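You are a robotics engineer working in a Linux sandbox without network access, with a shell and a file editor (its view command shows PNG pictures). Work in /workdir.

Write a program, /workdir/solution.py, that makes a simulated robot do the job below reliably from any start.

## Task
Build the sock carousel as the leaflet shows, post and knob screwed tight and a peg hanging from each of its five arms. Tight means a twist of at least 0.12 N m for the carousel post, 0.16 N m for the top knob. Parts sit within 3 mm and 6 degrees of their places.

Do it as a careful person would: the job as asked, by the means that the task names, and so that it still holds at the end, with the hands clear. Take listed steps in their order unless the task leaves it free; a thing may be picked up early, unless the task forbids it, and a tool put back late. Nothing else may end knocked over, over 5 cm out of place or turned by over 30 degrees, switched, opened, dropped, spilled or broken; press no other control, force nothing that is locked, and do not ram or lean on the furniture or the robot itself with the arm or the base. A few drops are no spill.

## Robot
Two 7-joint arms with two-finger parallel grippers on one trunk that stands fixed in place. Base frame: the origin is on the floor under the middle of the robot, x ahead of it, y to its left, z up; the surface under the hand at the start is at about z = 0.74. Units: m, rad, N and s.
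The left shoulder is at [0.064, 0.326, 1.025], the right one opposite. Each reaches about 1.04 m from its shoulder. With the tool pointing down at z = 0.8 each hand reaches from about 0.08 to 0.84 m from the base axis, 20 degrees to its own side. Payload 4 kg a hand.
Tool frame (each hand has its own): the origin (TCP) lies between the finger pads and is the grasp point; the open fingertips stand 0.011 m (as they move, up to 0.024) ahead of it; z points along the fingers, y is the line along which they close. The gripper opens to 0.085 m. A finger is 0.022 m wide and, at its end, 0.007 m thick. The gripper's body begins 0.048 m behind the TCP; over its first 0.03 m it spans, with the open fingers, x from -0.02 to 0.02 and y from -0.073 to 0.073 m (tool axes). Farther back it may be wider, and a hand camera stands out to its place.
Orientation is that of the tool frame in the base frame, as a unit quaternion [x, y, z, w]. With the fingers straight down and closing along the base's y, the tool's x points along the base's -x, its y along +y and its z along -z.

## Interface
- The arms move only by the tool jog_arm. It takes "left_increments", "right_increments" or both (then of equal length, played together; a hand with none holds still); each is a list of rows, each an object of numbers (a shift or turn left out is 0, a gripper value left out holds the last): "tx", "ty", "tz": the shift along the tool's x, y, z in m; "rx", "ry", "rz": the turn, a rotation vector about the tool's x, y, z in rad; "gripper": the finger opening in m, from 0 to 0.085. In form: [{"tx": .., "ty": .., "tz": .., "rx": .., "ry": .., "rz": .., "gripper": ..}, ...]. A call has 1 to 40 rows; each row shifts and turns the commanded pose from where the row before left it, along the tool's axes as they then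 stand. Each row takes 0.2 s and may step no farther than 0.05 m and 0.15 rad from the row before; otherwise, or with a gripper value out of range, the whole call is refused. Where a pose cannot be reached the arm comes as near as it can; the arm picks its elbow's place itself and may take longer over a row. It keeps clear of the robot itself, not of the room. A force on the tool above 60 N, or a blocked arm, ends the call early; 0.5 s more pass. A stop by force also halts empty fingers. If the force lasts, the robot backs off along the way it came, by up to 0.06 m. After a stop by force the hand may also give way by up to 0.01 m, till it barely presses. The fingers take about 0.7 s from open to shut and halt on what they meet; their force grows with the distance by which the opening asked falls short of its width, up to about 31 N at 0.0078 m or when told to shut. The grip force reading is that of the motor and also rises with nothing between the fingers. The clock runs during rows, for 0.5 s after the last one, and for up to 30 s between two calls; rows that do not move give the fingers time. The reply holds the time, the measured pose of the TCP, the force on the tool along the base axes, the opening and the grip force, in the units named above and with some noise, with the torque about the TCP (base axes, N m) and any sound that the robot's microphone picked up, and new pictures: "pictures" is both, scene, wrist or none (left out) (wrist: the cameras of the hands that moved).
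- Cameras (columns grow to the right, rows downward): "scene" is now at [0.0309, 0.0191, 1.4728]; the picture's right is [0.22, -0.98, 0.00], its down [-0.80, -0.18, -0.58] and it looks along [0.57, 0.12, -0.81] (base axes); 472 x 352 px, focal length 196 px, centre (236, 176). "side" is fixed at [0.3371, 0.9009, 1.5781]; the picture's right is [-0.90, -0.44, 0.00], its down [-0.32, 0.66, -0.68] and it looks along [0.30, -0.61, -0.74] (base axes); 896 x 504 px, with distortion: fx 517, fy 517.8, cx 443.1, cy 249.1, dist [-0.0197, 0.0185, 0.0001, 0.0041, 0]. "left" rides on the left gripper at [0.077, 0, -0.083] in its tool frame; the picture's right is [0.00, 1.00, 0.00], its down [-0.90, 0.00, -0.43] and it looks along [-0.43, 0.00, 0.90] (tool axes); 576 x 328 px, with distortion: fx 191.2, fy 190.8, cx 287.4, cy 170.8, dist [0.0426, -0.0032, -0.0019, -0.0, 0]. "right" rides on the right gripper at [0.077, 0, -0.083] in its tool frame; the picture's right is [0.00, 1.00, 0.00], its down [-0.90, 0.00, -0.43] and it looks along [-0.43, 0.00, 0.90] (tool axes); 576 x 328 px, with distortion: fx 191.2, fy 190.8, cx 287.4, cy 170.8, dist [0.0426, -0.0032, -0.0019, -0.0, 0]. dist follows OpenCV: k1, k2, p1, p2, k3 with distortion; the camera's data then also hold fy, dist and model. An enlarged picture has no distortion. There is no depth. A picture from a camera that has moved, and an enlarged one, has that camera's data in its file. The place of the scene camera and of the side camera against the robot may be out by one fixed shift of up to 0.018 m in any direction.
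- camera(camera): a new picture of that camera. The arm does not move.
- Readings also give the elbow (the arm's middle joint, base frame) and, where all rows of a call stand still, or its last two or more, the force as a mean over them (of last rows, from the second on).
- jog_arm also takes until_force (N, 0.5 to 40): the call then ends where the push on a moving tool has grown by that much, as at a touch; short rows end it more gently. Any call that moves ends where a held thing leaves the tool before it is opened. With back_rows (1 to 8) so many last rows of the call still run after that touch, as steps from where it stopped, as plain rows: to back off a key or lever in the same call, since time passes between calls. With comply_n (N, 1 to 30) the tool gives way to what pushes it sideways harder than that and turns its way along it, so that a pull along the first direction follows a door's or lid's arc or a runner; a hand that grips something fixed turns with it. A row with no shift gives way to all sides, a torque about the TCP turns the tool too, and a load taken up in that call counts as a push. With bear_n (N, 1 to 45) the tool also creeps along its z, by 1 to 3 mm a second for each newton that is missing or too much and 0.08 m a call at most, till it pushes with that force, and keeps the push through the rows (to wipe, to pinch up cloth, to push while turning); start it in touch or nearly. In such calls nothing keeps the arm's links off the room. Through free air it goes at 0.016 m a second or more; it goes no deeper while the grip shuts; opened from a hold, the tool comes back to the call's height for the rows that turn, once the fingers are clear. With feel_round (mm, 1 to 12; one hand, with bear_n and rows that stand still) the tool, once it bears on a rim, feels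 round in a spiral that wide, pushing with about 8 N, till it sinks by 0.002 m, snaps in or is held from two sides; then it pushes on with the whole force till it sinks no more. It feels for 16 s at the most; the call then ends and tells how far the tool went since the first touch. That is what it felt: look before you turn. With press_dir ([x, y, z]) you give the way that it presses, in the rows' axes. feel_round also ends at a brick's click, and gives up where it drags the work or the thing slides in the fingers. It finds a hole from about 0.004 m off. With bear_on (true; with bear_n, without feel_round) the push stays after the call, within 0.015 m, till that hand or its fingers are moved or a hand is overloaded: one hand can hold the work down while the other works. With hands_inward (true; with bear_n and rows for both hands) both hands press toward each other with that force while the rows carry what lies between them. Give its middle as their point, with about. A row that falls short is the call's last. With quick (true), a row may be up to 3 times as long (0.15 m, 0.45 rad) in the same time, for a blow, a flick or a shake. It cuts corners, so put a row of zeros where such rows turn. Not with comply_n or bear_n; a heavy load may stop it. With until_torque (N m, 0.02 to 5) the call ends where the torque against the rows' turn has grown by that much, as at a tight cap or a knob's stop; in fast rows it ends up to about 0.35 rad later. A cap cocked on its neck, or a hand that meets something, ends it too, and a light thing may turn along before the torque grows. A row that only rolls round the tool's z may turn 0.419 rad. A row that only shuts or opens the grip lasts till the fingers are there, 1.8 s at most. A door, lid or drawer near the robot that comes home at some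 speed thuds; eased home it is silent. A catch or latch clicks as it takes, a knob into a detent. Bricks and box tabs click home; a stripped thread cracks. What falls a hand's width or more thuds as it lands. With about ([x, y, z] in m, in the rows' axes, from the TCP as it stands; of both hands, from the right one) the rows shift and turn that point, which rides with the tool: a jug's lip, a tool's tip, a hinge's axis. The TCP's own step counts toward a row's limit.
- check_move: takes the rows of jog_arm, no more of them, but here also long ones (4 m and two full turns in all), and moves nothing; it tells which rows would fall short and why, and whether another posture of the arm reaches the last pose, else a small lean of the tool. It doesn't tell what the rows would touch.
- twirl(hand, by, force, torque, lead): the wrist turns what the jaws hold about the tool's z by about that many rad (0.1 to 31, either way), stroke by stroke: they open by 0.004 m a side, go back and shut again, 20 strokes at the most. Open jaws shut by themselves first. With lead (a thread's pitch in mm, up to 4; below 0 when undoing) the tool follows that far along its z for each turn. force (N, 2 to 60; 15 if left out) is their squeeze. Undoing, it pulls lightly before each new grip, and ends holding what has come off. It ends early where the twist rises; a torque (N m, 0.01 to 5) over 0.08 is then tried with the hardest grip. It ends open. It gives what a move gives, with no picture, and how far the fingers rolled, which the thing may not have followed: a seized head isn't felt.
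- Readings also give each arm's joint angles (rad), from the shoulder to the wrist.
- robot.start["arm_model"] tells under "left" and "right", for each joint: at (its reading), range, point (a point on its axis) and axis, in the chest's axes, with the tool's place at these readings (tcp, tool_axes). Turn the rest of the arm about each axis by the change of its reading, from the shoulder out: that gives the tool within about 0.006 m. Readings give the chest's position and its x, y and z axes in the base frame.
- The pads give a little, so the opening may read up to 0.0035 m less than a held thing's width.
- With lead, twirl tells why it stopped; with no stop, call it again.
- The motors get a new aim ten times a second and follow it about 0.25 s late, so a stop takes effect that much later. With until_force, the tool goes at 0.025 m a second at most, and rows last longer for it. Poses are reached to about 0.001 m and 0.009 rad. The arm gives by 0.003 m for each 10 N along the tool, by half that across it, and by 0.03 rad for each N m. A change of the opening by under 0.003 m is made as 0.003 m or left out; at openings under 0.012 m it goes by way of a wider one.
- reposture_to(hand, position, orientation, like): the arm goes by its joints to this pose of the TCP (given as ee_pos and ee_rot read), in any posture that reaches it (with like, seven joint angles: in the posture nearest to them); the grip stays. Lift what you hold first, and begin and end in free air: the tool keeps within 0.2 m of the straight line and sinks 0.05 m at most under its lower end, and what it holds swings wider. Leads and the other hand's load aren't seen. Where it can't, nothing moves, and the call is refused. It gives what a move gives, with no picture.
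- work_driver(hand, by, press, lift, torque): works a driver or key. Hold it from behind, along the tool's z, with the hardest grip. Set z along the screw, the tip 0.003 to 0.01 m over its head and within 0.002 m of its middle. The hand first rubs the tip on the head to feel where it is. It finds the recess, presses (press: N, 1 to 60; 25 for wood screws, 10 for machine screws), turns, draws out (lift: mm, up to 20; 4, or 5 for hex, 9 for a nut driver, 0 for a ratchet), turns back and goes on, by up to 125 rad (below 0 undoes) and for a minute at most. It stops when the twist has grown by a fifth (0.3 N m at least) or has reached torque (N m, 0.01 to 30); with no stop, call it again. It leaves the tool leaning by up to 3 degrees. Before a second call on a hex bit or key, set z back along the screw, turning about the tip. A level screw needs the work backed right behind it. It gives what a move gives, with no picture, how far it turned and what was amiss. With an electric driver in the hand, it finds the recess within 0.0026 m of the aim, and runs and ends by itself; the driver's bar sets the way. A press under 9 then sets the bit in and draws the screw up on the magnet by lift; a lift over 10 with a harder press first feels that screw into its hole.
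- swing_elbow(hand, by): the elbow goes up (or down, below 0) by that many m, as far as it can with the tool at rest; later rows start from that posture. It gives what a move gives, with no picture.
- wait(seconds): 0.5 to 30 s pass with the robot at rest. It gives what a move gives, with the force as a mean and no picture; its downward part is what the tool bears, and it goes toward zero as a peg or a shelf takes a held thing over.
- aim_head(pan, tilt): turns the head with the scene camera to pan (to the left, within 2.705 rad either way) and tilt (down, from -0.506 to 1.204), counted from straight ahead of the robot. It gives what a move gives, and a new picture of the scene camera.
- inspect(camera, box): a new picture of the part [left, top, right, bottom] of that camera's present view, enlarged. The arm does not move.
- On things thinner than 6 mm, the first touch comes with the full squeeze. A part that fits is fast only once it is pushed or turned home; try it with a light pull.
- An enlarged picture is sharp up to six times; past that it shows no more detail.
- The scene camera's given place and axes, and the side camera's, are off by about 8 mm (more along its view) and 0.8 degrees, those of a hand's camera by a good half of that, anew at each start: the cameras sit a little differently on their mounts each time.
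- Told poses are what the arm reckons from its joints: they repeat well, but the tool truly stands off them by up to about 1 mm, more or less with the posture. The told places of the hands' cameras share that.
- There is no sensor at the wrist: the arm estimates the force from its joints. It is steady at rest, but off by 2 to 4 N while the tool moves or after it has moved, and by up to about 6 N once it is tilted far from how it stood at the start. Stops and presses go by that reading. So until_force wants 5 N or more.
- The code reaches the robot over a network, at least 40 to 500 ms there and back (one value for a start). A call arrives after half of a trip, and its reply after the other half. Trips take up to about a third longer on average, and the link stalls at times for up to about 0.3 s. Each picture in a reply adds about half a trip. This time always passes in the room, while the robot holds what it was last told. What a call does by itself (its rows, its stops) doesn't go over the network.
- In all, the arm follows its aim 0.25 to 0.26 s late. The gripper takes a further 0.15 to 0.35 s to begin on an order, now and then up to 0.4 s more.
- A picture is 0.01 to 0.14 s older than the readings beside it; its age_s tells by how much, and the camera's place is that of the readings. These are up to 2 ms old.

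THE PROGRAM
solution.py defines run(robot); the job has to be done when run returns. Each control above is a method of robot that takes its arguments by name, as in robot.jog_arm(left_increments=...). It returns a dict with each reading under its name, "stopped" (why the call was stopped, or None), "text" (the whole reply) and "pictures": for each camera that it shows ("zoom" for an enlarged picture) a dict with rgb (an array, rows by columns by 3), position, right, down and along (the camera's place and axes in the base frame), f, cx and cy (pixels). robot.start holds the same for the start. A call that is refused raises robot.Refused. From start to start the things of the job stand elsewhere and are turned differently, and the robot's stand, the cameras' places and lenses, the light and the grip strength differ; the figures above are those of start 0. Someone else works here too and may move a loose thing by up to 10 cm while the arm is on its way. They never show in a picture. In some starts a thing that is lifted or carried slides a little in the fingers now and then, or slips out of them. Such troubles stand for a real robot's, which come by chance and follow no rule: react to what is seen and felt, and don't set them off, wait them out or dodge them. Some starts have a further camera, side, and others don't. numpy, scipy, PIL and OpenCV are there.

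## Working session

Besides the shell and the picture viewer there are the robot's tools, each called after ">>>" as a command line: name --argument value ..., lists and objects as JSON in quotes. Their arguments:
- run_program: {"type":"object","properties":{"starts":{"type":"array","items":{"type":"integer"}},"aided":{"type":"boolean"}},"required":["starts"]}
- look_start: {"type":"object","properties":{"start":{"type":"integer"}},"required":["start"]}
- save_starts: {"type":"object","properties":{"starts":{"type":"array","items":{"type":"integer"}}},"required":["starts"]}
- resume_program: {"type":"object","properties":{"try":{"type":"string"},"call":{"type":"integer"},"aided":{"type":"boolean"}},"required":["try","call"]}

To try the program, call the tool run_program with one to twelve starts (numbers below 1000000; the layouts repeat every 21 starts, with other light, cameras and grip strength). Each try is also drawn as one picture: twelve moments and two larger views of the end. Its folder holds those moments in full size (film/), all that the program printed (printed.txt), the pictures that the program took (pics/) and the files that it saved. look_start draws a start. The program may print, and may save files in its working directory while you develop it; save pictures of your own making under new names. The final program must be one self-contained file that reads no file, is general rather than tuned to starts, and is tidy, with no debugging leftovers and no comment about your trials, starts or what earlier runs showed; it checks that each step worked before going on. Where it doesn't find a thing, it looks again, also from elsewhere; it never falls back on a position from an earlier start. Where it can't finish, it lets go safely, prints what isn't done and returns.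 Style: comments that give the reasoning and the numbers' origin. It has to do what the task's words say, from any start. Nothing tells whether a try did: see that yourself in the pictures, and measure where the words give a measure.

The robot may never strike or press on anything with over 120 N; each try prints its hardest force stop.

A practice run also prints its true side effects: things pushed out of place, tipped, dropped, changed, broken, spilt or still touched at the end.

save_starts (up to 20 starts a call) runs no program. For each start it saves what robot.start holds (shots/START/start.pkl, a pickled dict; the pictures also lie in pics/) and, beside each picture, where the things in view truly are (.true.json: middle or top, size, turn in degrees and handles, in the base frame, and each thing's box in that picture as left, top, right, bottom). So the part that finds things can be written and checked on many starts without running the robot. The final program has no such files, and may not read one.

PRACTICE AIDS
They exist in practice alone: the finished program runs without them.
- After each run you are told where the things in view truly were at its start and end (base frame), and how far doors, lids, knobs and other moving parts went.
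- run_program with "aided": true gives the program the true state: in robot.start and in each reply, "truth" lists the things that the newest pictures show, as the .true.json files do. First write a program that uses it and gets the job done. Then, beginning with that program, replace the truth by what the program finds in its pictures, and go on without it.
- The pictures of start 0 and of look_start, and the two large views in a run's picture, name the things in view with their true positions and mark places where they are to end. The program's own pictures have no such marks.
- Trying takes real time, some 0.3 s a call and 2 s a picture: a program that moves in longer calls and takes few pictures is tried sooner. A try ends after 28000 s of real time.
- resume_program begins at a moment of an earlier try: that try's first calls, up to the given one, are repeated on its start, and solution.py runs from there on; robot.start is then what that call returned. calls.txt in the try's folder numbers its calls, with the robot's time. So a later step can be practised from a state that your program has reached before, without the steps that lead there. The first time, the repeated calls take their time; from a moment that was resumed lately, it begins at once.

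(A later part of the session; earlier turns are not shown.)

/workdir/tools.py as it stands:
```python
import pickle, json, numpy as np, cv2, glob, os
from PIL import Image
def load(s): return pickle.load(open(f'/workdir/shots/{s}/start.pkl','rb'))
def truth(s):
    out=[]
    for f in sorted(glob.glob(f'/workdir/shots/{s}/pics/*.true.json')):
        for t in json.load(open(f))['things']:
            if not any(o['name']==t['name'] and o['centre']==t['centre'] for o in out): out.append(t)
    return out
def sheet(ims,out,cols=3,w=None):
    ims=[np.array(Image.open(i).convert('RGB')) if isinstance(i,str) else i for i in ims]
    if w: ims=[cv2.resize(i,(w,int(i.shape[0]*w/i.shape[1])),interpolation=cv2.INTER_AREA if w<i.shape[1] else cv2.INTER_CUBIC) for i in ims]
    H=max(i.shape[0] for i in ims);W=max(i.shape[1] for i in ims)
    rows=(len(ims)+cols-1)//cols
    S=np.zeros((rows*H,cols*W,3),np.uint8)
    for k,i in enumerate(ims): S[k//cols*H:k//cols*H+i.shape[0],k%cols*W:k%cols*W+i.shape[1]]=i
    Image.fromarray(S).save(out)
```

```bash
cd /workdir; cat src/20_parts.py src/50_arms.py
```

```text
# ---------------------------------------------------------------- the things
# Sizes are in mm, measured on enlarged pictures and between the jaws. Every part has its z upward
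# as it sits in the finished carousel, and its origin in the face that it sits on.

TABLE = 0.74
FIFTH = 2 * np.pi / 5
SOCKET_RADIUS, EYE_RADIUS = 18 * MM, 96.5 * MM  # hub axis to tenon, and tenon to the middle of the eye

Rest = namedtuple("Rest", "pose period turns")
Pinch = namedtuple("Pinch", "point across width cost")
# Pinches that cost this much are no good for mounting a part. They fetch what lies close to a fixture, or
# crosswise far out, where the tool has to lean outward to reach.
MAKESHIFT = 4.0


class Kind:
    """A sort of thing: its shape, its colour, the ways it can lie, and where it can be pinched."""

    def __init__(self, name, shape, colour, rests, pinches=()):
        self.name, self.shape, self.colour, self.pinches = name, shape, colour, pinches
        self.nose = shape.hull[:, 2].min() * UP  # the end that goes in first
        self.rests = {}
        for rest, R, period, turns, lift in rests:
            # Put its middle over the origin and its lowest point on whatever it lies on.
            p = -R @ shape.middle
            p[2] = lift * MM - (shape.hull @ R[2]).min()
            self.rests[rest] = Rest(Pose(p, R), period, turns)

    def stops(self, most_turns):
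        """The rests on which it can be laid down on the bare table."""
        return [name for name, rest in self.rests.items()
                if rest.turns <= most_turns and name not in ("on rails", "in the rack")]

    def headings(self, rest):
        """The headings to try in a search: steps that move its ends by about 7 mm."""
        return np.arange(0, self.rests[rest].period + 1e-6, min(7 * MM / self.shape.radius, 0.2))


def rest(name, R=np.eye(3), period=360, turns=0, lift=0):
    """period: the turn in degrees after which it looks the same again (0 if round).
    turns: how many quarter turns, each a move of its own, may be needed before it can be mounted."""
    return name, R, np.radians(period), turns, lift


def pinches_across(point, direction, width, cost=0.0):
    return [Pinch(np.array(point) * MM, sign * direction, width * MM, cost) for sign in (1, -1)]


def pinches_round(z, width, cost=0.0, angles=range(0, 180, 15)):
    """A round thing can be pinched across any diameter."""
    return [p for a in np.radians(angles) for p in pinches_across((0, 0, z), about_z(a)[:, 1], width, cost)]


def ring(z, radius, x=0.0):
    return circle_marks(np.array([x, 0, z]) * MM, radius * MM)


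def polygon_marks(corners):
    return [line_marks(a, b) for a, b in zip(corners, np.roll(corners, 1, axis=0))]


def tipped(degrees):
    return about_y(np.radians(degrees))


OVER = about_x(np.pi)
SOCKETS = [np.array([[10.7, -4.2, 25], [25.3, -4.2, 25], [25.3, 4.2, 25], [10.7, 4.2, 25]]) * MM
           @ about_z(k * FIFTH).T for k in range(5)]
PEG_TAPER = [np.array([[-6.1, y, -40.5], [-3, y, -56], [3, y, -56], [6.1, y, -40.5]]) * MM for y in (-4, 4)]

FOOT = Kind("foot", Shape(
    [Round(0, 9.6, 79.7), Round(9.6, 22, 79.7, 28, blunt=True), Round(22, 28.5, 14),
     Round(28.5, 41, 4), Round(41, 42, 4, 3)], grain=8 * MM),
    "dark", [rest("upright", period=0)], pinches_round(35, 8))

POST = Kind("post", Shape(
    [Round(0, 0.8, 13.2, 14), Round(0.8, 15.5, 14), Round(15.5, 16.3, 14, 13.2), Round(16.3, 109, 10),
     Round(109, 125, 15), Round(125, 169.5, 4.5), Round(169.5, 182.9, 3.85), Round(182.9, 184, 3.85, 2.85)]),
    "metal", [rest("on end", period=0), rest("lying", tipped(89.5), turns=1)],
    # Its weight is centred 75 mm up the shaft; the collar is for turning it.
    [p for z in (75, 62, 88, 48) for p in pinches_round(z, 20, abs(z - 75) / 30, [0])] + pinches_round(120, 30, 3)
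    + pinches_round(75, 20, 1, (-24, -12, 12, 24)))
HIGHLIGHT = Round(2, 170, 2)  # the bright streak along the post

HUB = Kind("hub", Shape(
    [Round(0, 24.3, 29), Round(24.3, 25, 29, 28.3)],
    marks=[ring(25, 5.5), ring(0, 5.5)] + [m for corners in SOCKETS for m in polygon_marks(corners)],
    holes=[(corners, UP) for corners in SOCKETS] + [(ring(25, 5)[0], UP), (ring(0, 5)[0], -UP)]),
    "teal", [rest("upright", period=72), rest("lying", tipped(90), turns=1), rest("upside down", OVER, 0, 2)],
    pinches_round(16, 58) + pinches_round(10, 58, 0.7))

ARM = Kind("arm", Shape(
    [Block((-6.6, 86), (-6, 6), (0, 12)), Round(0, 12, 13.25, x=96.5, bore=8.9),
     Block((-6.6, 6.6), (-3.75, 3.75), (-18, 0))]),
    "white", [rest("upright", tipped(9.8)), rest("on rails", lift=4), rest("on end", tipped(-90), turns=1),
              rest("on its left", tipped(-3.8) @ about_x(-np.pi / 2), turns=2),
              rest("on its right", tipped(-3.8) @ about_x(np.pi / 2), turns=2), rest("upside down", OVER, turns=2)],
    [p for x in (15, 24, 34, 48, 68) for z, axis, cost in ((7, 1, 0), (6, 2, 0), (4, 1, 0.5))
     for p in pinches_across((x, 0, z), np.eye(3)[axis], 12, cost + (x - 15) / 50)]
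    + [p for point, axis in (((20, 0, 4.5), 1), ((48, 0, 6), 2)) for roll in (-0.42, -0.17, 0.17, 0.42)
       for p in pinches_across(point, about_x(roll)[:, axis], 12 + 6 * abs(roll), MAKESHIFT)])

DISC = Kind("disc", Shape(
    [Round(0, 9.3, 26.7), Round(9.3, 10, 26.7, 26)], marks=[ring(10, 6)], holes=[(ring(10, 5.5)[0], UP)]),
    "teal", [rest("upright", period=0)], pinches_round(7, 53.4))

KNOB = Kind("knob", Shape(
    [Round(0, 24, 15.8, fillet=4)], marks=[ring(0, 4.7)], holes=[(ring(0, 4.5)[0], -UP)]),
    "orange", [rest("upright", period=0), rest("lying", tipped(90), turns=1), rest("upside down", OVER, 0, 2)],
    pinches_round(16, 32) + pinches_round(10, 32, 0.7))

PEG = Kind("peg", Shape(
    [Round(0, 12.5, 12.8), Block((-6.1, 6.1), (-4, 4), (-40.5, 0)), Block((-3, 3), (-4, 4), (-56, -40.5))],
    marks=[m for corners in PEG_TAPER for m in polygon_marks(corners)[1:]]),
    "orange", [rest("lying", tipped(80) @ about_z(np.pi / 2)), rest("on edge", tipped(80)),
               rest("upside down", OVER, 0, 1), rest("in the rack", period=0, lift=6)],
    pinches_round(7, 25.6) + [p for z in (-18, -30) for axis, width in zip(np.eye(3), (12.2, 8))
                              for p in pinches_across((0, 0, z), axis, width, MAKESHIFT)])
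# From end to end as it lies, level with the tip of its tail.
PEG.pinches += [p for lie in ("lying", "on edge") for back in [PEG.rests[lie].pose.inv()]
                for p in pinches_across(back([0.8 * MM, 0, 7 * MM]) / MM, back.R[:, 0], 69.5, MAKESHIFT)]

PEG_HEAD = Kind("peg's head", Shape(PEG.shape.solids[:1]), "orange", [])

# The space that the finished carousel takes up, however its hub is turned.
FINISHED = Kind("carousel", Shape([Round(0, 225, 30), Round(134, 203, 130)], grain=10 * MM), None, [])

RACK_HOLES = [np.array([42 * k, 0, 62]) * MM for k in range(-2, 3)]
RACK = Kind("rack", Shape(
    [Block((-112, 112), (-20, 20), (54, 62))] + [Block((s * 100, s * 110), (-35, 35), (0, 54)) for s in (1, -1)],
    holes=[(circle_marks(centre, 8 * MM)[0], UP) for centre in RACK_HOLES], grain=6 * MM),
    "wood", [rest("upright", period=180)])

HOLDER = Kind("holder", Shape([Block((-35, 35), (-35, 35), (0, 25))], marks=[ring(25, 14.5)],
                              holes=[(ring(25, 12)[0], UP)], grain=6 * MM), "wood", [rest("upright", period=90)])

RAILS = Kind("rails", Shape(
    [Block((-100, 100), (s * 17.5, s * 27.5), (0, 22)) for s in (1, -1)]
    + [Block((s * 83, s * 97), (-17.5, 17.5), (0, 8)) for s in (1, -1)], grain=6 * MM),
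    "wood", [rest("upright", period=180)])

LEAFLET, HEM = [Kind("leaflet", Shape([Block((0, 2), (-210, 210), (0, height))], grain=10 * MM), None,
                     [rest("upright", tipped(29.5))]) for height in (340, 60)]


class Thing:
    """One thing on the table or in the carousel, as last seen."""

    def __init__(self, kind, pose, rest=None, score=0.0):
        self.kind, self.shape, self.pose, self.rest, self.score = kind, kind.shape, pose, rest, score

    @classmethod
    def lying(cls, kind, rest, spot, yaw):
        return cls(kind, Pose([spot[0], spot[1], TABLE], about_z(yaw)) @ kind.rests[rest].pose, rest)

    @property
    def middle(self):
        return self.pose(self.shape.middle)

    @property
    def skin(self):
        return self.pose(self.shape.skin)

    def distance(self, points):
        return self.shape.distance(self.pose.inv()(points))


def fingertip(opening):
    """How far the fingertips stand ahead of the TCP: 11 mm when open, more as the 57 mm links swing in."""
    sine = 0.6575 - (0.085 - opening) / 2 / 0.05715
    return 0.011 + 0.0531 * (np.sqrt(1 - sine ** 2) - 0.7534)


@functools.cache
def gripper_shapes(opening_mm):
    """The gripper in its tool frame: the part that its own camera sees, and the whole of it."""
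    tip, y = fingertip(opening_mm * MM) / MM, opening_mm / 2
    front = [Block((-20, 20), (-73, 73), (-85, -62)), Block((-20, 20), (-30, 30), (-62, -48))]
    for s in (1, -1):
        front += [Block((-11, 11), (s * y, s * (y + 7.5)), (tip - 7, tip)),
                  Block((-11, 11), (s * y, s * (y + 14)), (tip - 39, tip - 6)),
                  Block((-16, 16), (s * y, s * min(y + 38, 76)), (tip - 55, tip - 39)),
                  Block((-20, 20), (s * y, s * min(y + 58, 76)), (-62, tip - 50))]
    back = [Round(-360, -85, 46), Block((-56, 0), (-15, 15), (-120, -82)),
            Block((0, 100), (-25, 25), (-128, -81)), Block((0, 87), (-46, 46), (-205, -135))]
    return Shape(front, grain=0.1), Shape(front + back, grain=0.1)


# ---------------------------------------------------------------- the arms

class Trouble(Exception):
    """A step went wrong; the message says how."""


# The joints' ranges, less a margin, and clear of the stretched shoulder, elbow and wrist (at 0).
JOINTS_LOW = np.array([-2.9, 0.15, -2.9, 0.27, -2.9, 0.3, -2.85])
JOINTS_HIGH = np.array([2.9, 2.0, 2.9, 2.42, 2.9, 1.95, 2.85])
SWIVELS = (0.3, 0.65, 0.0)  # how far the elbow leans outward from upright, in order of preference


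def tool_facing(yaw, tilt=0.0, toward=0.0):
    """Fingers down and the camera on the side of `yaw`; then the fingers tilted out toward a heading."""
    return turn(tilt * np.array([np.sin(toward), -np.cos(toward), 0])) @ about_z(yaw) @ OVER


def backed(pose, distance):
    return pose.shifted(-distance * pose.R[:, 2])


class Chain:
    """The joints of one arm."""

    def __init__(self, model, chest):
        self.points, self.axes = chest(model["point"]), unit(model["axis"]) @ chest.R.T
        self.tool = chest @ Pose(model["tcp"], Rotation.from_matrix(np.transpose(model["tool_axes"])).as_matrix())
        self.readings = np.array(model["at"])
        # With all joints at zero the arm points straight up, and rolls and bends alternate.
        tool, points, axes = self.forward(np.zeros(7))
        self.shoulder, self.straight = np.r_[points[0, :2], points[1, 2]], tool.R
        self.lengths = np.diff([*points[1::2, 2], tool.p[2]])
        self.signs, self.side = np.sign(axes[:, 1] + axes[:, 2]), np.sign(self.shoulder[1])

    def forward(self, joints):
        """The tool's pose, and a point on and the direction of each joint's axis."""
        frame, points, axes = Pose(), [], []
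        for point, axis, R in zip(self.points, self.axes, turn((joints - self.readings)[:, None] * self.axes)):
            points.append(frame(point))
            axes.append(frame.R @ axis)
            frame = frame @ Pose(point - R @ point, R)
        return frame @ self.tool, np.array(points), np.array(axes)

    def postures(self, p, R, swivel):
        """Joint angles for many tool poses at once, and how awkward each is (infinite if out of reach)."""
        upper, fore, last = self.lengths
        wrist = p - last * R[..., 2]
        span = np.linalg.norm(wrist - self.shoulder, axis=-1, keepdims=True)
        line = (wrist - self.shoulder) / span
        up = unit(UP - line[..., 2:] * line)
        along = (span ** 2 + upper ** 2 - fore ** 2) / (2 * span)
        elbow = self.shoulder + along * line + np.sqrt(np.maximum(upper ** 2 - along ** 2, 0)) * (
            np.cos(swivel) * up + np.sin(swivel) * self.side * np.cross(up, line))
        frame, angles = np.eye(3), []
        for link in (elbow - self.shoulder, wrist - elbow, R[..., 2]):
            x, y, z = np.moveaxis((unit(link)[..., None, :] @ frame)[..., 0, :], -1, 0)
            roll, bend = np.arctan2(y, x), np.arccos(np.clip(z, -1, 1))
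            angles += [roll, bend]
            frame = frame @ Rotation.from_euler("ZY", np.c_[roll.ravel(), bend.ravel()]).as_matrix().reshape(R.shape)
        left = frame.swapaxes(-1, -2) @ R @ self.straight.T
        joints = np.stack(angles + [np.arctan2(left[..., 1, 0], left[..., 0, 0])], axis=-1) * self.signs
        margin = np.minimum(joints - JOINTS_LOW, JOINTS_HIGH - joints)
        # The room is only known to be free over the table, and the other arm waits on its own side.
        inside = ((np.maximum(np.abs(elbow[..., 1]), np.abs(wrist[..., 1])) < np.maximum(0.56, np.abs(p[..., 1]) + 0.12))
                  & (np.minimum(self.side * wrist[..., 1], self.side * p[..., 1]) > -0.27))
        cost = 4 * (np.maximum(0.35 - margin, 0) ** 2).sum(axis=-1)
        return joints, np.where(inside & (margin.min(axis=-1) > 0), cost, np.inf)

    def ease(self, p, R):
        """For runs of poses (last axis but one): the cost of the best swivel that keeps them in one sweep, and it."""
        costs = []
        for rank, swivel in enumerate(SWIVELS):
            joints, cost = self.postures(p, R, swivel)
            smooth = np.ptp(joints, axis=-2).max(axis=-1) < 1.2
            costs.append(np.where(smooth, cost.max(axis=-1) + 0.08 * rank, np.inf))
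        return np.min(costs, axis=0), np.take(SWIVELS, np.argmin(costs, axis=0))

    def solve(self, *poses):
        """The joints for the first of these poses, such that the others can follow; None if they cannot."""
        p, R = np.array([pose.p for pose in poses]), np.array([pose.R for pose in poses])
        cost, swivel = self.ease(p, R)
        if np.isinf(cost):
            return None
        joints = self.postures(p, R, swivel)[0][0]
        # The real links are set off sideways by 25 mm in all, which a few damped Newton steps take up.
        for _ in range(5):
            tool, points, axes = self.forward(joints)
            J = np.vstack([np.cross(axes, tool.p - points).T, 0.3 * axes.T])
            miss = np.r_[p[0] - tool.p, 0.3 * Rotation.from_matrix(R[0] @ tool.R.T).as_rotvec()]
            joints = joints + J.T @ np.linalg.solve(J @ J.T + 1e-4 * np.eye(6), miss)
        return joints


class Hand:
    """One arm with its gripper and its camera."""

    def __init__(self, robot, name):
        self.robot, self.name, start = robot, name, robot.start
        self.chain = Chain(start["arm_model"][name], Pose(start["chest position"], np.transpose(start["chest axes"])))
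        # The thing in the fingers with its pose in the tool frame, its width there, and the pose to put it back at.
        self.load, self.load_width, self.origin, self.opening = None, 0.0, None, 0.0
        self.read(start)
        picture = start["pictures"][name]
        self.intrinsics = np.array([[picture["f"], 0, picture["cx"]],
                                    [0, picture.get("fy", picture["f"]), picture["cy"]], [0, 0, 1]])
        self.distortion = np.array(picture.get("dist", np.zeros(5)), float)
        self.frame_size = np.array(picture["rgb"].shape[1::-1])
        # The camera's place on the tool as told, and as it turns out to be.
        self.mount = self.lens = self.pose.inv() @ picture_pose(picture)
        self.home = Pose([0.44, 0.42 * self.chain.side, 1.12], tool_facing(0))

    def read(self, reply):
        before, self.opening = self.opening, reply[f"{self.name}_width"]
        self.pose = Pose(reply[f"{self.name}_ee_pos"], Rotation.from_quat(reply[f"{self.name}_ee_rot"]).as_matrix())
        self.joints = np.array(reply[f"{self.name}_joint angles"])
        # While the fingers keep hold of a part, their opening is steady to a millimetre.
        if self.load and (abs(self.opening - before) > 1.5 * MM or not self.grips(self.load_width)):
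            raise Trouble(f"the {self.load.kind.name} has slipped")
        return reply

    @property
    def held(self):
        """The thing in the fingers, where it is now."""
        return self.load and Thing(self.load.kind, self.pose @ self.load.pose)

    def grips(self, width):
        # The pads give, so the opening may read up to 3.5 mm less than a thing's width.
        return -3.5 * MM < self.opening - width < 2 * MM

    def play(self, rows, **options):
        for first in range(0, len(rows), 40):
            reply = self.read(self.robot.jog_arm(**{f"{self.name}_increments": rows[first:first + 40]}, **options))
            if reply["stopped"]:
                break
        return reply

    def jog(self, *poses, step=0.02, **options):
        """Goes along straight lines, `step` a row, and then stands still for a row."""
        rows, last = [], self.pose
        for pose in poses:
            distance, angle = last.gap(pose)
            count = int(max(distance / step, angle / 0.1)) + 1
            marks = [last.toward(pose, k / count) for k in range(count + 1)]
            for one, next_one in zip(marks, marks[1:]):
                row = one.inv() @ next_one
                rows.append(dict(zip(("tx", "ty", "tz", "rx", "ry", "rz"),
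                                     np.r_[row.p, Rotation.from_matrix(row.R).as_rotvec()].tolist())))
            last = pose
        return self.play(rows + [{"tz": 0.0}], **options)

    def go(self, pose, joints, splits=2):
        """Goes by the joints. The robot refuses some free ways as a whole; they are split, and at last jogged."""
        try:
            reply = self.read(self.robot.reposture_to(
                hand=self.name, position=pose.p.tolist(), orientation=Rotation.from_matrix(pose.R).as_quat().tolist(),
                like=joints.tolist()))
        except self.robot.Refused:
            if splits:
                middle = (self.joints + joints) / 2
                self.go(self.chain.forward(middle)[0], middle, splits - 1)
                return self.go(pose, joints, splits - 1)
            reply = self.jog(pose, until_force=15)
        distance, angle = self.pose.gap(pose)
        if distance > 5 * MM or angle > 0.1:
            raise Trouble(f"the {self.name} arm stopped on its way: {reply['stopped']}")

    def settle(self, pose):
        """A short move that has to end exactly: by the joints it is good to 0.5 mm, as a jog to 1 mm."""
        self.go(pose, self.joints, 0)

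    def set_fingers(self, opening):
        self.play([{"gripper": float(np.clip(opening, 0, 0.085))}])

    def zoom(self, box):
        return View(self.robot.inspect(camera=self.name, box=[int(b) for b in box])["pictures"]["zoom"], self)

    def photo(self, points, margin):
        """An enlarged picture of these points and a margin round them; beyond six times it would show no more."""
        local = np.maximum((self.pose @ self.lens).inv()(np.atleast_2d(points)), [-1, -1, 0.03])
        uv = cv2.projectPoints(local, np.zeros(3), np.zeros(3), self.intrinsics, self.distortion)[0][:, 0]
        spare = margin * self.intrinsics[0, 0] / local[:, 2:]
        low, high = np.clip([(uv - spare).min(axis=0), (uv + spare).max(axis=0)], 0, self.frame_size)
        # Whatever the box, the picture comes in the frame's proportions.
        half = np.clip(((high - low) / self.frame_size).max() / 2, 1 / 12, 0.46) * self.frame_size[1]
        centre = np.clip((low + high) / 2, half, self.frame_size - half)
        return self.zoom(np.round(np.r_[centre - half, centre + half]))
```

```bash
cd /workdir; cat src/60_planning.py
```

```text
# ---------------------------------------------------------------- planning
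# A move takes one thing in one grasp from where it lies to a seat. All grasps and seats are first
# ranked by what the arms can reach with ease; only the best are then checked against the obstacles.

ROOM = 30 * MM  # a gap that is as good as any wider one
LOOK_BACK, LIFT, RETREAT = 0.1, 0.08, 0.06  # before a grasp, after it, and after letting go
HOVER = 4 * MM  # above the first touch, for an arm and a camera that are good to about a millimetre each
# How the pads cover the pinched point, best first: how far their tips reach past it, and how far it lies from
# their middle line. A flat thing can be taken aslant only by the pads' lower corners.
HOLDS = [(overlap * MM, aside * MM) for overlap, aside in ((14, 0), (11, 0), (8, 0), (6, 0), (4.5, 0), (3, 0), (4.5, 7), (3, 7))]
LEAST_OVERLAP, MOST_ASIDE = HOLDS[-1]
MAX_TILT = np.radians(92)  # from the side at most, never from below
UPRIGHT_REACH = 0.645  # from the shoulder, with the tool pointing down over the knob and the elbow still bent
DROP = 9 * MM  # a part is let go this far above its place where the fingers reach below it, as under a peg's head

Move = namedtuple("Move", "hand thing grasp width opening way_out seat cost again")


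class Seat:
    """Where a part is to go: its place on a host (or its rest on the table), and how deep it enters from above.

    thread is how much of that depth takes turning, for which the tool has to stand along the axis;
    drop is how far above its place the part is let go, where the fingers reach below it.
    """

    def __init__(self, host, place, depth=0.0, rest=None, thread=0.0, drop=0.0):
        self.host, self.place, self.depth, self.rest, self.thread, self.drop = host, place, depth, rest, thread, drop
        # Costs are in the measure that a tilt of the tool by one radian costs 0.8.
        self.cost = 1.0 if drop else 0.0

    @property
    def pose(self):
        return (self.host.pose @ self.place if self.host else self.place).shifted(self.drop * UP)

    def filled(self, kind):
        return Thing(kind, self.pose.shifted(-self.drop * UP), self.rest, 0.5)


@functools.cache
def grasps(kind):
    """Every pinch with every way in, 10 degrees apart: points, tool axes, widths and costs, in the part's frame."""
    found = []
    for pinch in kind.pinches:
        first = -UP if abs(pinch.across[2]) < 0.5 else np.array([1.0, 0, 0])
        first = unit(first - (first @ pinch.across) * pinch.across)
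        for z in turn(np.outer(np.radians(np.arange(0, 360, 10)), pinch.across)) @ first:
            axes = np.column_stack([np.cross(pinch.across, z), pinch.across, z])
            # The end that goes in first should point to the camera's side of the fingers.
            blind = (kind.nose - pinch.point) @ axes[:, 0] < -8 * MM
            found.append((pinch.point, axes, pinch.width, pinch.cost + 0.4 * blind))
    return [np.array(column) for column in zip(*found)]


def closes_level(R):
    """On the table the fingers have to close about along it, or one would have to get under the thing."""
    return np.abs(R[..., 2, 1]) < 0.45


def behind_camera(R):
    """The level direction away from the camera's side, in which a held part moves out of its view."""
    return -unit(np.cross(R[..., 1], -UP))


class Planner:
    def __init__(self, world, hands):
        self.world, self.hands = world, hands
        self.failed = []  # the hand and its pose at the pick, for each move that ended in a setback

    @staticmethod
    def gap(shape, pose, points):
        """The least distance of a shape from these points, up to ROOM."""
        local = pose.inv()(points)
        near = ((local > shape.hull.min(axis=0) - ROOM) & (local < shape.hull.max(axis=0) + ROOM)).all(axis=1)
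        return shape.distance(local[near]).min(initial=ROOM)

    @staticmethod
    def bodies(pose, opening, load=None):
        """The shapes that go with a tool pose, each with its own pose."""
        return [(gripper_shapes(round(opening / MM))[1], pose)] + ([(load.shape, pose @ load.pose)] if load else [])

    def height(self, pose, opening, load=None):
        return min(where(shape.hull)[:, 2].min() for shape, where in self.bodies(pose, opening, load)) - TABLE

    def clearance(self, pose, opening, points, load=None):
        return min(self.height(pose, opening, load),
                   *[self.gap(shape, where, points) for shape, where in self.bodies(pose, opening, load)])

    @staticmethod
    def forearm_clear(hand, joints, points):
        elbow, wrist = hand.chain.forward(joints)[1][[3, 5]]
        tall = points[points[:, 2] > min(elbow[2], wrist[2]) - 0.08]
        share = np.clip((tall - elbow) @ (wrist - elbow) / np.sum((wrist - elbow) ** 2), 0, 1)
        # The links are 46 mm in radius; the elbow's place is only roughly known beforehand.
        return (np.linalg.norm(elbow + np.outer(share, wrist - elbow) - tall, axis=1) > 0.075).all()

    def road_clear(self, hand, start, end, points, margin):
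        """Whether the arm can go from posture to posture with all joints turning evenly."""
        road = np.linspace(start, end, int(np.abs(np.subtract(end, start)).max() / 0.04) + 3)
        tools = [hand.chain.forward(joints)[0] for joints in road]
        ends = [(tool.p, self.clearance(tool, hand.opening, points, hand.load)) for tool in (tools[0], tools[-1])]
        # Things may have been moved since they were seen, so the road also stays above the tallest of them.
        floor = min(0.08, *[self.height(tool, hand.opening, hand.load) for tool in (tools[0], tools[-1])]) - 0.01
        for joints, tool in zip(road[1:], tools[1:]):
            needed = min(margin, *[0.6 * gap + 7 * margin * np.linalg.norm(tool.p - p) for p, gap in ends])
            if (self.height(tool, hand.opening, hand.load) < floor or not self.forearm_clear(hand, joints, points)
                    or self.clearance(tool, hand.opening, points, hand.load) < needed):
                return False
        return True

    def escapes(self, hand, pose):
        """Runs of stops that lead from a pose toward free air: away from the carousel or back, and then up."""
        def first_within_reach(poses):
            return next(([(p, tuple(q))] for p in poses for q in [hand.chain.solve(p)] if q is not None), [])

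        inward = unit((hand.chain.shoulder - pose.p) * [1, 1, 0])
        away = [pose.shifted(0.05 * unit((pose.p - foot.pose.p) * [1, 1, 0])) for foot in self.world.built[:1]]
        for step in [pose, backed(pose, 0.05), backed(pose, 0.12)] + away:
            first = [] if step is pose else first_within_reach([step])
            yield first
            # The carousel reaches up to 0.97; at full stretch the hand can rise only if it is drawn in as well.
            for top in (1.07, 1.14):
                yield first + first_within_reach(step.shifted(max(top - step.p[2], 0.03) * UP + pull * inward)
                                                 for pull in (0, 0.03, 0.06, 0.12))

    def road(self, hand, *run):
        """The stops on a free way to the first of these poses, in a posture from which the others can follow."""
        last = hand.chain.solve(*run)
        if last is None:
            raise Trouble(f"the {hand.name} arm cannot reach that far")
        start, goal = (hand.pose, tuple(hand.joints)), (run[0], tuple(last))
        home = (hand.home, tuple(hand.chain.solve(hand.home)))
        roads = [[start] + out + via + into[::-1] + [goal] for out, via, into in itertools.product(
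            self.escapes(hand, hand.pose), ([], [home]), self.escapes(hand, run[0]))]
        roads.sort(key=lambda road: (np.abs(np.diff([q for _, q in road], axis=0)).max(axis=1) + 0.5).sum())
        points = self.world.obstacles()
        clear = functools.cache(lambda a, b, margin: self.road_clear(hand, a, b, points, margin))
        for margin in (20 * MM, 8 * MM):
            for road in roads:
                if all(clear(a, b, margin) for (_, a), (_, b) in zip(road, road[1:])):
                    return [(pose, np.array(joints)) for pose, joints in road[1:]]
        raise Trouble(f"there is no free way for the {hand.name} arm")

    def way_out(self, thing):
        """The shifts that free a lying thing: straight up, or first out from under something."""
        points = self.world.obstacles([thing])
        # It may touch its neighbours as it lies, and a measured gap may be off by a millimetre or two.
        least = min(self.gap(thing.shape, thing.pose, points), 2 * MM) - 1.5 * MM
        lift = LIFT + max(thing.skin[:, 2].min() - TABLE, 0.05 * (thing.rest == "in the rack"))
        ways = [[lift * UP]] + [[6 * MM * UP, 6 * MM * UP + side, lift * UP + side] for far in (0.02, 0.04, 0.07, 0.1)
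                                for side in far * turn(np.outer(np.arange(12) * np.pi / 6, UP))[:, :, 0]]
        for way in ways:
            shifts = np.vstack([np.linspace(a, b, int(np.linalg.norm(b - a) / (6 * MM)) + 2)
                                for a, b in zip([0 * UP] + way, way)])
            if all(self.gap(thing.shape, thing.pose.shifted(shift), points) > least for shift in shifts):
                return way
        return None

    def opening_at(self, thing, grasp, width, way_out, margin):
        """How wide the fingers can be as they go in for this grasp; None if there is no room for it."""
        pose, others = thing.pose @ grasp, self.world.obstacles([thing])
        if self.height(pose, width) < 1.5 * MM or any(self.gap(*self.bodies(pose.shifted(shift), width)[0], others)
                                                      < margin for shift in [0 * UP, 0.3 * way_out[0], *way_out]):
            return None
        points = np.vstack([others, thing.skin])
        for spare in (22 * MM, 12 * MM, 8 * MM):
            opening = min(width + spare, 0.085)
            if self.height(pose, opening) > 1.5 * MM and all(
                    self.gap(*self.bodies(backed(pose, back), opening)[0], points) > margin + 0.08 * back
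                    for back in np.linspace(0, LOOK_BACK, 4)):
                return opening
        return None

    def fits_seat(self, seat, grasp, width, points):
        """Whether the hand can lower a part into its seat, open, and draw back."""
        pose = seat.pose @ grasp
        steps = [(pose, width), (pose.shifted((seat.depth + HOVER) * UP), width)] + [
            (backed(pose, back), width + 10 * MM) for back in np.linspace(0, RETREAT, 3)]
        # A spot on the table is of use only if the hand can come down to it past the carousel.
        shaft = [pose.shifted(height * UP) for height in np.arange(0.04, 0.21, 0.03)] if seat.rest else []
        return (all(self.clearance(where, opening, points) > 1.5 * MM for where, opening in steps)
                and all(self.clearance(where, width, points) > 12 * MM for where in shaft))

    def can_seat(self, hand, seat):
        """Whether a part can be seated as it now sits in the fingers."""
        grasp = hand.load.pose.inv()
        pose = seat.pose @ grasp
        return (self.fits_seat(seat, grasp, hand.load_width, self.world.obstacles())
                and hand.chain.solve(pose.shifted((seat.depth + HOVER) * UP), pose) is not None)

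    def reach(self, kind, poses, allowed, run):
        """The cost, by hand, pose and grasp, of holding a part at these poses; infinite where it cannot be done.

        allowed sifts the tool's axes; run gives the places round each grasp that the tool has to reach.
        """
        points, axes, widths, _ = grasps(kind)
        R = np.array([pose.R @ axes for pose in poses])
        tips = np.array([pose(points) for pose in poses]) + LEAST_OVERLAP * R[..., 2]
        p = tips - fingertip(widths)[:, None] * R[..., 2]
        tilt = np.arccos(np.clip(-R[..., 2, 2], -1, 1))
        free = allowed(R) & (tilt < MAX_TILT)
        corners = gripper_shapes(round(widths.min() / MM))[1].hull - fingertip(widths.min()) * UP
        lowest = tips[free][:, 2] + (R[free][:, 2] @ corners.T).min(axis=1)
        free[free] = lowest + MOST_ASIDE * np.abs(R[free][:, 2, 0]) > TABLE
        costs = np.full((len(self.hands),) + free.shape, np.inf)
        if free.any():
            places = np.stack(run(p[free], R[free]), axis=1)
            for cost, hand in zip(costs, self.hands):
                ease = hand.chain.ease(places, np.repeat(R[free][:, None], places.shape[1], axis=1))[0]
                cost[free] = ease + 0.8 * tilt[free] ** 2
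        return costs

    def pick_costs(self, kind, poses, lift=LIFT * UP):
        return grasps(kind)[3] + self.reach(kind, poses, closes_level, lambda p, R: [p - LOOK_BACK * R[..., 2], p, p + lift])

    def seat_costs(self, kind, seats, picks):
        """As pick_costs, for the grasps that some pick offers; the seats are all of one sort."""
        offered, sort = np.isfinite(picks).any(axis=(0, 1)), seats[0]

        def allowed(R):
            along_axis, exact = R[..., 2, 2] < -np.cos(0.03), grasps(kind)[3] < MAKESHIFT
            return offered & (along_axis if sort.thread else exact if sort.host else closes_level(R))

        def run(p, R):
            entry = p + (sort.depth + HOVER) * UP
            return [entry + 0.02 * (UP + behind_camera(R)), p - 5 * MM * UP, p - 0.5 * RETREAT * R[..., 2]]

        return self.reach(kind, [seat.pose for seat in seats], allowed, run) + [[seat.cost] for seat in seats]

    def best_move(self, thing, seats, way_out=None, margin=2.5 * MM):
        """The easiest move of a thing to one of these seats."""
        way_out = way_out or self.way_out(thing)
        if way_out is None:
            return None
        points, axes, widths, _ = grasps(thing.kind)
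        picks = self.pick_costs(thing.kind, [thing.pose], way_out[-1])
        R = thing.pose.R @ axes
        for costs, hand in zip(picks, self.hands):
            # A hand that is already there, and turned the right way, is preferred.
            way = np.linalg.norm(thing.pose(points) - (LOOK_BACK + 0.012) * R[..., 2] - hand.pose.p, axis=1)
            costs += 0.3 * np.minimum(way / 0.1, 1) + 0.1 * np.linalg.norm(R - hand.pose.R, axis=(1, 2))
            for pose in [pose for other, pose in self.failed if other is hand]:
                alike = np.linalg.norm(R - pose.R, axis=(1, 2)) < 0.45
                costs += 0.7 * alike * (np.linalg.norm(thing.pose(points) - pose.p, axis=1) < 0.04)
        ranks = picks + self.seat_costs(thing.kind, seats, picks)

        def grasp(g, overlap, aside):
            return Pose(points[g] + axes[g] @ [aside * np.sign(R[g, 2, 0]), 0, overlap - fingertip(widths[g])], axes[g])

        opening_at = functools.cache(lambda g, hold: self.opening_at(thing, grasp(g, *hold), widths[g], way_out, margin))
        order = zip(*np.unravel_index(np.argsort(ranks, axis=None)[:np.isfinite(ranks).sum()], ranks.shape))
        others, best, tries = self.world.obstacles([thing]), None, 0
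        for h, s, g in order:
            if tries > 2500 or best and ranks[h, s, g] > best.cost:
                break
            for hold in HOLDS:
                cost = ranks[h, s, g] + 0.5 * (LEAST_OVERLAP / hold[0]) ** 2 + 0.5 * hold[1] / MOST_ASIDE
                if best and cost > best.cost - 0.02 or not opening_at(g, hold):
                    continue
                hand, held, tries = self.hands[h], grasp(g, *hold), tries + 1
                if self.fits_seat(seats[s], held, widths[g], others):
                    cost += 0.3 * (opening_at(g, hold) < widths[g] + 10 * MM)
                    postures = [hand.chain.solve(pose @ held) for pose in (thing.pose, seats[s].pose)]
                    if (not best or cost < best.cost) and all(
                            q is not None and self.forearm_clear(hand, q, others) for q in postures):
                        best = Move(hand, thing, held, widths[g], opening_at(g, hold), way_out, seats[s], cost,
                                    lambda seen: self.best_move(seen, seats, margin=margin))
                    break
        return best

    def free_seats(self, thing, rests, count=12):
        """Spots on the table with room round them, the handiest first: at each, the ways a thing can lie there."""
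        tree = KDTree(np.vstack([self.world.obstacles([thing]), self.finished().skin])[:, :2])
        spots = np.array(list(itertools.product(np.arange(0.36, 0.67, 0.02), np.arange(-0.36, 0.37, 0.02))))
        # Both hands reach the middle of the table, and a tilted gripper needs about 0.1 m.
        merit = (3 * np.minimum(tree.query(spots)[0], 0.1) - 0.5 * np.linalg.norm(spots - [0.5, 0], axis=1)
                 - 0.15 * np.linalg.norm(spots - thing.middle[:2], axis=1))
        found = []
        while np.isfinite(merit.max()) and len(found) < count:
            spot = spots[merit.argmax()]
            merit[np.linalg.norm(spots - spot, axis=1) < 0.09] = -np.inf
            placed = [Thing.lying(thing.kind, rest, spot, yaw) for rest in rests for yaw in np.arange(12) * np.pi / 6]
            seats = [Seat(None, t.pose, rest=t.rest, drop=drop) for t in placed if tree.query(t.skin[::3, :2])[0].min() > ROOM
                     for drop in (0, DROP) if not (drop and t.rest == "on end")]
            found += [seats] * bool(seats)
        return found

    def move_from(self, thing, stop, seats, more=()):
        """The move to these seats that there would be if the thing lay at that stop, and more stood on the table."""
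        later = copy.copy(self.world)
        later.forget(thing)
        later.built = later.built + list(more)
        return Planner(later, self.hands).best_move(stop.filled(thing.kind), seats)

    def regrasp(self, thing, rests, seats):
        """The move that lays a thing down on one of these rests, such that it can go on to one of the seats."""
        kind, moves = thing.kind, []
        for stops in self.free_seats(thing, rests):
            picks = self.pick_costs(kind, [stop.filled(kind).pose for stop in stops])
            onward = (picks + self.seat_costs(kind, seats, picks).min(axis=1, keepdims=True)).min(axis=(0, 2))
            for stop, cost in zip(stops, onward):
                stop.cost += cost
            move = self.best_move(thing, stops)
            # So far the onward move is only known to be within reach, not to be free.
            if move and self.move_from(thing, move.seat, seats):
                moves.append(move)
            if len(moves) == 2:
                break
        return min(moves, key=lambda move: move.cost, default=None)

    def ways(self, thing, seats):
        """Ever longer ways to a seat, each given by its first move, or None."""
        turns, stops = thing.kind.rests[thing.rest].turns, thing.kind.stops
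        yield self.best_move(thing, seats)
        yield self.regrasp(thing, stops(max(turns - 1, 0)), seats)
        # Else it is turned one step nearer to upright, if need be from a handier place.
        nearer = sum(self.free_seats(thing, stops(turns - 1), 3), [])
        yield self.best_move(thing, nearer) if nearer else None
        yield self.regrasp(thing, [thing.rest], nearer) if nearer else None

    def upright_shift(self):
        """How the foot has to move for a hand to stand upright over the knob; at most 45 mm at a time."""
        foot = self.world.built[0].pose.p
        way = min(((hand.chain.shoulder - foot) * [1, 1, 0] for hand in self.hands), key=np.linalg.norm)
        return unit(way) * np.clip(np.linalg.norm(way) - UPRIGHT_REACH, 0, 0.045)

    def finished(self):
        return Thing(FINISHED, self.world.built[0].pose.shifted(self.upright_shift()))

    def stays_in_reach(self, thing, stop=None):
        """Whether a thing could still be lifted from its place, or from that stop, once the carousel stands."""
        stop = stop or Seat(None, thing.pose, rest=thing.rest)
        return self.move_from(thing, stop, [stop], [self.finished()]) is not None

    def aside(self, thing):
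        """The move that takes a thing out of the way."""
        for stops in self.free_seats(thing, thing.kind.stops(thing.kind.rests[thing.rest].turns)):
            move = self.best_move(thing, stops)
            if move and self.stays_in_reach(thing, move.seat):
                return move
        return None

    def outlook(self, hand, seat):
        """A pose near a seat from which the camera sees its mouth past the fingers and what they hold."""
        entry = (seat.pose @ hand.load.pose.inv()).shifted((seat.depth + HOVER) * UP)
        mouth = circle_marks(seat.pose(hand.load.kind.nose) + seat.depth * UP, 14 * MM)[0]
        points, back, side = self.world.obstacles(), behind_camera(entry.R), entry.R[:, 1]
        options = []
        for up, behind, aside in itertools.product((0.015, 0.03, 0.05), (0, 0.015, 0.03, 0.05), (0, 0.03, -0.03)):
            pose = entry.shifted(up * UP + behind * back + aside * side)
            eye = pose(hand.lens.p)
            hidden = np.any([shape.hides(where.inv()(mouth), where.inv()(eye), 2 * MM) for shape, where in (
                (gripper_shapes(round(hand.opening / MM))[0], pose), (hand.load.shape, pose @ hand.load.pose))], axis=0)
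            options.append((hidden.mean() + 3 * pose.gap(entry)[0], pose))
        for _, pose in sorted(options, key=lambda option: option[0]):
            if (self.clearance(pose, hand.opening, points, hand.load) > 12 * MM
                    and hand.chain.solve(pose, entry) is not None):
                return pose, entry
        raise Trouble(f"the {hand.name} hand cannot get over the seat")
```

```bash
cd /workdir; cat brief.sh; ls runs | tr '\n' ' '; echo; grep -h TROUBLE runs/02[1-4]*/log.txt | sed 's/^\[[^]]*\] //' | sort | uniq -c | sort -rn | head -30; cat ex/slide.py; cat ex/inhand.py; cat dev.py; cat ex/dry.py
```

```text
#!/bin/bash
grep -E "PICK|LOWER|TROUBLE|REFUSED|twir|SEEN|Error|stopped|sound|bear_n|NOTE|CHECKPOINT (m|b|r)" runs/$1/log.txt | grep -v "TOUCH$" | grep -v "NOTE Setback" | sed -E "s/'press_dir': \[[^]]*\]//; s/'//g; s/\{by: [^}]*\}//; s/ +/ /g; s/CHECKPOINT/CP/; s/the twist at the wrist.*/TWIST/" | cut -c1-${2:-200}
003_start0 004_start0 005_start2 006_start2 007_start0 007_start1 007_start10 007_start11 007_start2 007_start3 007_start4 007_start5 007_start6 007_start7 007_start8 007_start9 008_start2 009_start2 010_start0 010_start1 010_start10 010_start11 010_start2 010_start3 010_start4 010_start5 010_start6 011_start2 012_start2 013_start2 014_start2 015_start2 016_start2 017_start2 018_start2 019_start2 020_start2 021_start2 022_start2 023_start0 023_start1 023_start3 023_start4 023_start5 023_start6 023_start7 023_start8 024_start10 024_start11 024_start12 024_start13 024_start14 024_start15 024_start16 024_start17 024_start18 024_start19 024_start2 024_start9 
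      5 TROUBLE no post can be taken as it lies
      5 TROUBLE no peg can be taken as it lies
      5 TROUBLE no arm can be taken as it lies
      3 TROUBLE the post has slipped
      3 TROUBLE the fingers did not get round the part
      2 TROUBLE the left arm stopped on its way: stopped (left hand): the held thing left the tool; the commanded pose is now the measured one
      2 TROUBLE the arm does not go into its seat
      2 TROUBLE neither hand can get a view
      1 TROUBLE too many setbacks in a row
      1 TROUBLE the right arm stopped on its way: stopped (right hand): the held thing left the tool; the commanded pose is now the measured one
      1 TROUBLE the right arm stopped on its way: None
      1 TROUBLE the post does not go into its seat
      1 TROUBLE the left arm stopped on its way: stopped (left hand): the arm was blocked (forearm on something outside); the commanded pose is now the measured one
      1 TROUBLE the left arm stopped on its way: None
      1 TROUBLE the disc has slipped
      1 TROUBLE the arm has slid too far in the fingers
from ex.bias import *
for run in sorted(glob.glob('runs/'+sys.argv[1])):
    L=open(run+'/log.txt').read();ns=sorted({int(m[1]) for m in re.finditer(r'search v(\d+) ',L)});tot=0
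    for n in ns:
        d=pickle.load(open(f'{run}/v{n:04d}.pkl','rb'));ld=load_things(d['state']['hands'][d['hand']]['load'])
        if not ld or L.count('search v%d %s '%(n,ld[0].kind.name))<2: continue
        v=V(run,n);b=Thing(ld[0].kind,v.tool@ld[0].pose);tr=truth_of(v,b);l2=load_things(after(run,n)['hands'][d['hand']]['load']);tot+=1
        if not tr: continue
        e0=(tr['centre']-b.middle)*1e3;tilt=lambda t:np.degrees(np.arccos(t.pose.R[2,2]))
        a=Thing(l2[0].kind,v.tool@l2[0].pose) if l2 else None
        e1=(tr['centre']-a.middle)*1e3 if a else np.nan*e0
        if max(abs(e0).max(),np.nan_to_num(abs(e1)).max())>(3 if b.kind is not ARM else 4.5):
            print(run[5:],n,b.kind.name,'truth-before',e0.round(1),'tool',(e0@v.tool.R).round(1),'tilt',round(tilt(b)),tr['tilt'],'| truth-after',e1.round(1),a and round(tilt(a)))
    print(run,tot)
from dev import *
def inhand(run,ns):
    allv=sorted(int(os.path.basename(f)[1:5]) for f in glob.glob('runs/'+run+'/v*.pkl'))
    for n in ns:
        v=V(run,n);later=[m for m in allv if m>n];st=pickle.load(open(f'runs/{run}/v{later[0]:04d}.pkl','rb'))['state']
        ld=load_things(st['hands'][v.hand.name]['load']);
        for tag,l in (('before',[v.hand.load]),('after',ld)):
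            if l and l[0]:
                t=Thing(l[0].kind,v.tool@l[0].pose);print(n,tag,t.middle*1e3,'yaw %.0f tilt %.1f'%(np.degrees(heading(t.pose.R[:,0])),np.degrees(np.arccos(t.pose.R[2,2]))))
        print('   ',[(t['name'].split()[-1],t['centre'],t['yaw'],t['tilt']) for t in v.truth if t['centre'][2]>.8])
if __name__=='__main__': inhand(sys.argv[1],map(int,sys.argv[2:]))
from tools import *
import time,sys
exec(''.join(open(f).read() for f in sorted(glob.glob('/workdir/src/*.py'))))
np.set_printoptions(precision=2,suppress=True,linewidth=200)
KINDS = {k.name: k for k in list(globals().values()) if isinstance(k, Kind) and k is not HEM}
def load_things(ds): return [Thing(KINDS[n], Pose(*p), r, s) for n, p, r, s in ds]
class FH: pass
def world_of(st):
    w=World();w.stand,w.loose,w.built=[load_things(st[k]) for k in('stand','loose','built')];w.tumbled={KINDS[n] for n in st['tumbled']};return w
def last_state(run):
    f=f'{run}/end.pkl'
    return pickle.load(open(f,'rb')) if os.path.exists(f) else pickle.load(open(sorted(glob.glob(run+'/v*.pkl'))[-1],'rb'))['state']
def getview(f,final=True):
    d=pickle.load(open(f,'rb'));h=FH();h.name=d['hand'];h.pose=Pose(*d['pose']);h.opening=d['opening']
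    st=(last_state(os.path.dirname(f)) if final else d['state'])['hands'][h.name];h.mount=Pose(*st['mount']);h.lens=Pose(*st['lens'])
    ld=load_things(d['state']['hands'][h.name]['load']);h.load=ld[0] if ld else None;h.held=h.load and Thing(h.load.kind,h.pose@h.load.pose)
    pic=dict(d['pic'],rgb=cv2.imdecode(d['png'],1));v=View(pic,h);v.rgb=pic['rgb'];v.world=world_of(d['state']);v.truth=d['truth'];v.pic=pic;v.state=d['state'];return v
def V(run,n):
    if not os.path.exists(run): run='runs/'+run
    return getview(f'{run}/v{n:04d}.pkl')
def overlay(v,things,s=1.5,hiders=(),colours=None):
    im=cv2.resize(v.rgb,None,fx=s,fy=s,interpolation=cv2.INTER_CUBIC);c=v.camera
    for k,t in enumerate(things):
        P,T=v.edges(t.shape,t.pose,[h for h in hiders if h is not t])
        for u in (c.project(t.pose(P))+0.5)*s-0.5: cv2.circle(im,tuple(np.round(u*8).astype(int).tolist()),6,colours[k] if colours else (255,0,255),-1,cv2.LINE_AA,3)
    return im
class _R: pass
def resume(f):
    d=pickle.load(open(f,'rb'));r=_R()
    for p in d["pictures"].values(): p["rgb"]=np.zeros((328,576,3))
    r.start={**d['readings'],'arm_model':d['arm_model'],'pictures':d['pictures']}
    j=Builder(r);st=d['state'];j.world=j.planner.world=world_of(st)
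    for h in j.hands:
        x=st["hands"][h.name]; h.lens,h.mount=Pose(*x["lens"]),Pose(*x["mount"]); h.load=(load_things(x["load"]) or [None])[0]; h.load_width=x.get("width",0)
    return j
# planning-only run of the whole job
from ex.q7 import *
def dry(b,once=False):
    w=b.world;P=b.planner;out=[]
    def say(*a): out.append(' '.join(map(str,a)))
    def travel(hand,*run):
        rd=P.road(hand,*run);hand.pose,hand.joints=rd[-1]
    def at(hand,pose):
        q=hand.chain.solve(pose);hand.pose=pose
        if q is not None: hand.joints=q
    b.travel=travel
    b.find=lambda kind,near=None:w.lying(kind) or (_ for _ in ()).throw(Trouble('none '+kind.name))
    for h in b.hands: h.photo=lambda *a:None
    def carry(m):
        say(describe(m));h=m.hand;pose=m.thing.pose@m.grasp;b.work_with(h);h.opening=m.opening
        travel(h,backed(pose,LOOK_BACK),pose,pose.shifted(m.way_out[-1]));at(h,pose.shifted(m.way_out[-1]));w.forget(m.thing)
        h.load=Thing(m.thing.kind,m.grasp.inv());h.opening=h.load_width=m.width
        goal=m.seat.pose@m.grasp
        if m.seat.host: travel(h,*P.outlook(h,m.seat))
        else: travel(h,goal.shifted(.029*UP),goal.shifted(HOVER*UP));w.loose.append(m.seat.filled(m.thing.kind))
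        h.load=None;h.opening+=.01;at(h,backed(goal,RETREAT));return m
    b.carry=carry
    def drag(shift):
        f=w.built[0]
        for t in b.parts_near(f.skin+shift,.005): carry(P.aside(t))
        m=P.best_move(f,[Seat(None,f.pose.shifted(shift))],[shift]);say('drag',describe(m));assert m;f.pose=f.pose.shifted(shift)
    b.drag_foot=drag
    b.insert=lambda *a:None;b.screw=lambda *a:True;b.release=lambda h:None
    def review(parts):
        middle=np.mean([t.middle for t in parts],axis=0);radius=max(np.linalg.norm(t.middle-middle)+t.shape.radius for t in parts)+.015
        b.look_at(middle,radius,.1+radius)
    b.review=review
    try:
        if once:
            n=len(w.built)
            for _ in range(5):
                if len(w.built)==n: b.mount(b.to_do()[0])
            return out,len(w.built)==n
        for _ in range(30):
            if b.to_do(): b.mount(b.to_do()[0])
    except Trouble as x: say('TROUBLE',x,[(t.kind.name,t.rest,(t.middle*1e3).round()) for t in w.lying(b.to_do()[0])])
    return out,b.to_do()
def builder(a):
    if a.isdigit():
        j=cached(f'runs/010_start{a}');b=Builder.__new__(Builder);b.__dict__=j.__dict__;return b
    return resume(a)
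if __name__=='__main__':
    for a in sys.argv[1:]:
        if a=='-v': continue
        t0=time.time();b=builder(a);out,left=dry(b)
        print(a,'moves',len(out),'left',len(left),'%.0fs'%(time.time()-t0),flush=True)
        print(*['   '+o for o in (out if '-v' in sys.argv else out[-2:] if left else [])],sep='\n',end='\n' if left or '-v' in sys.argv else '',flush=True)
```

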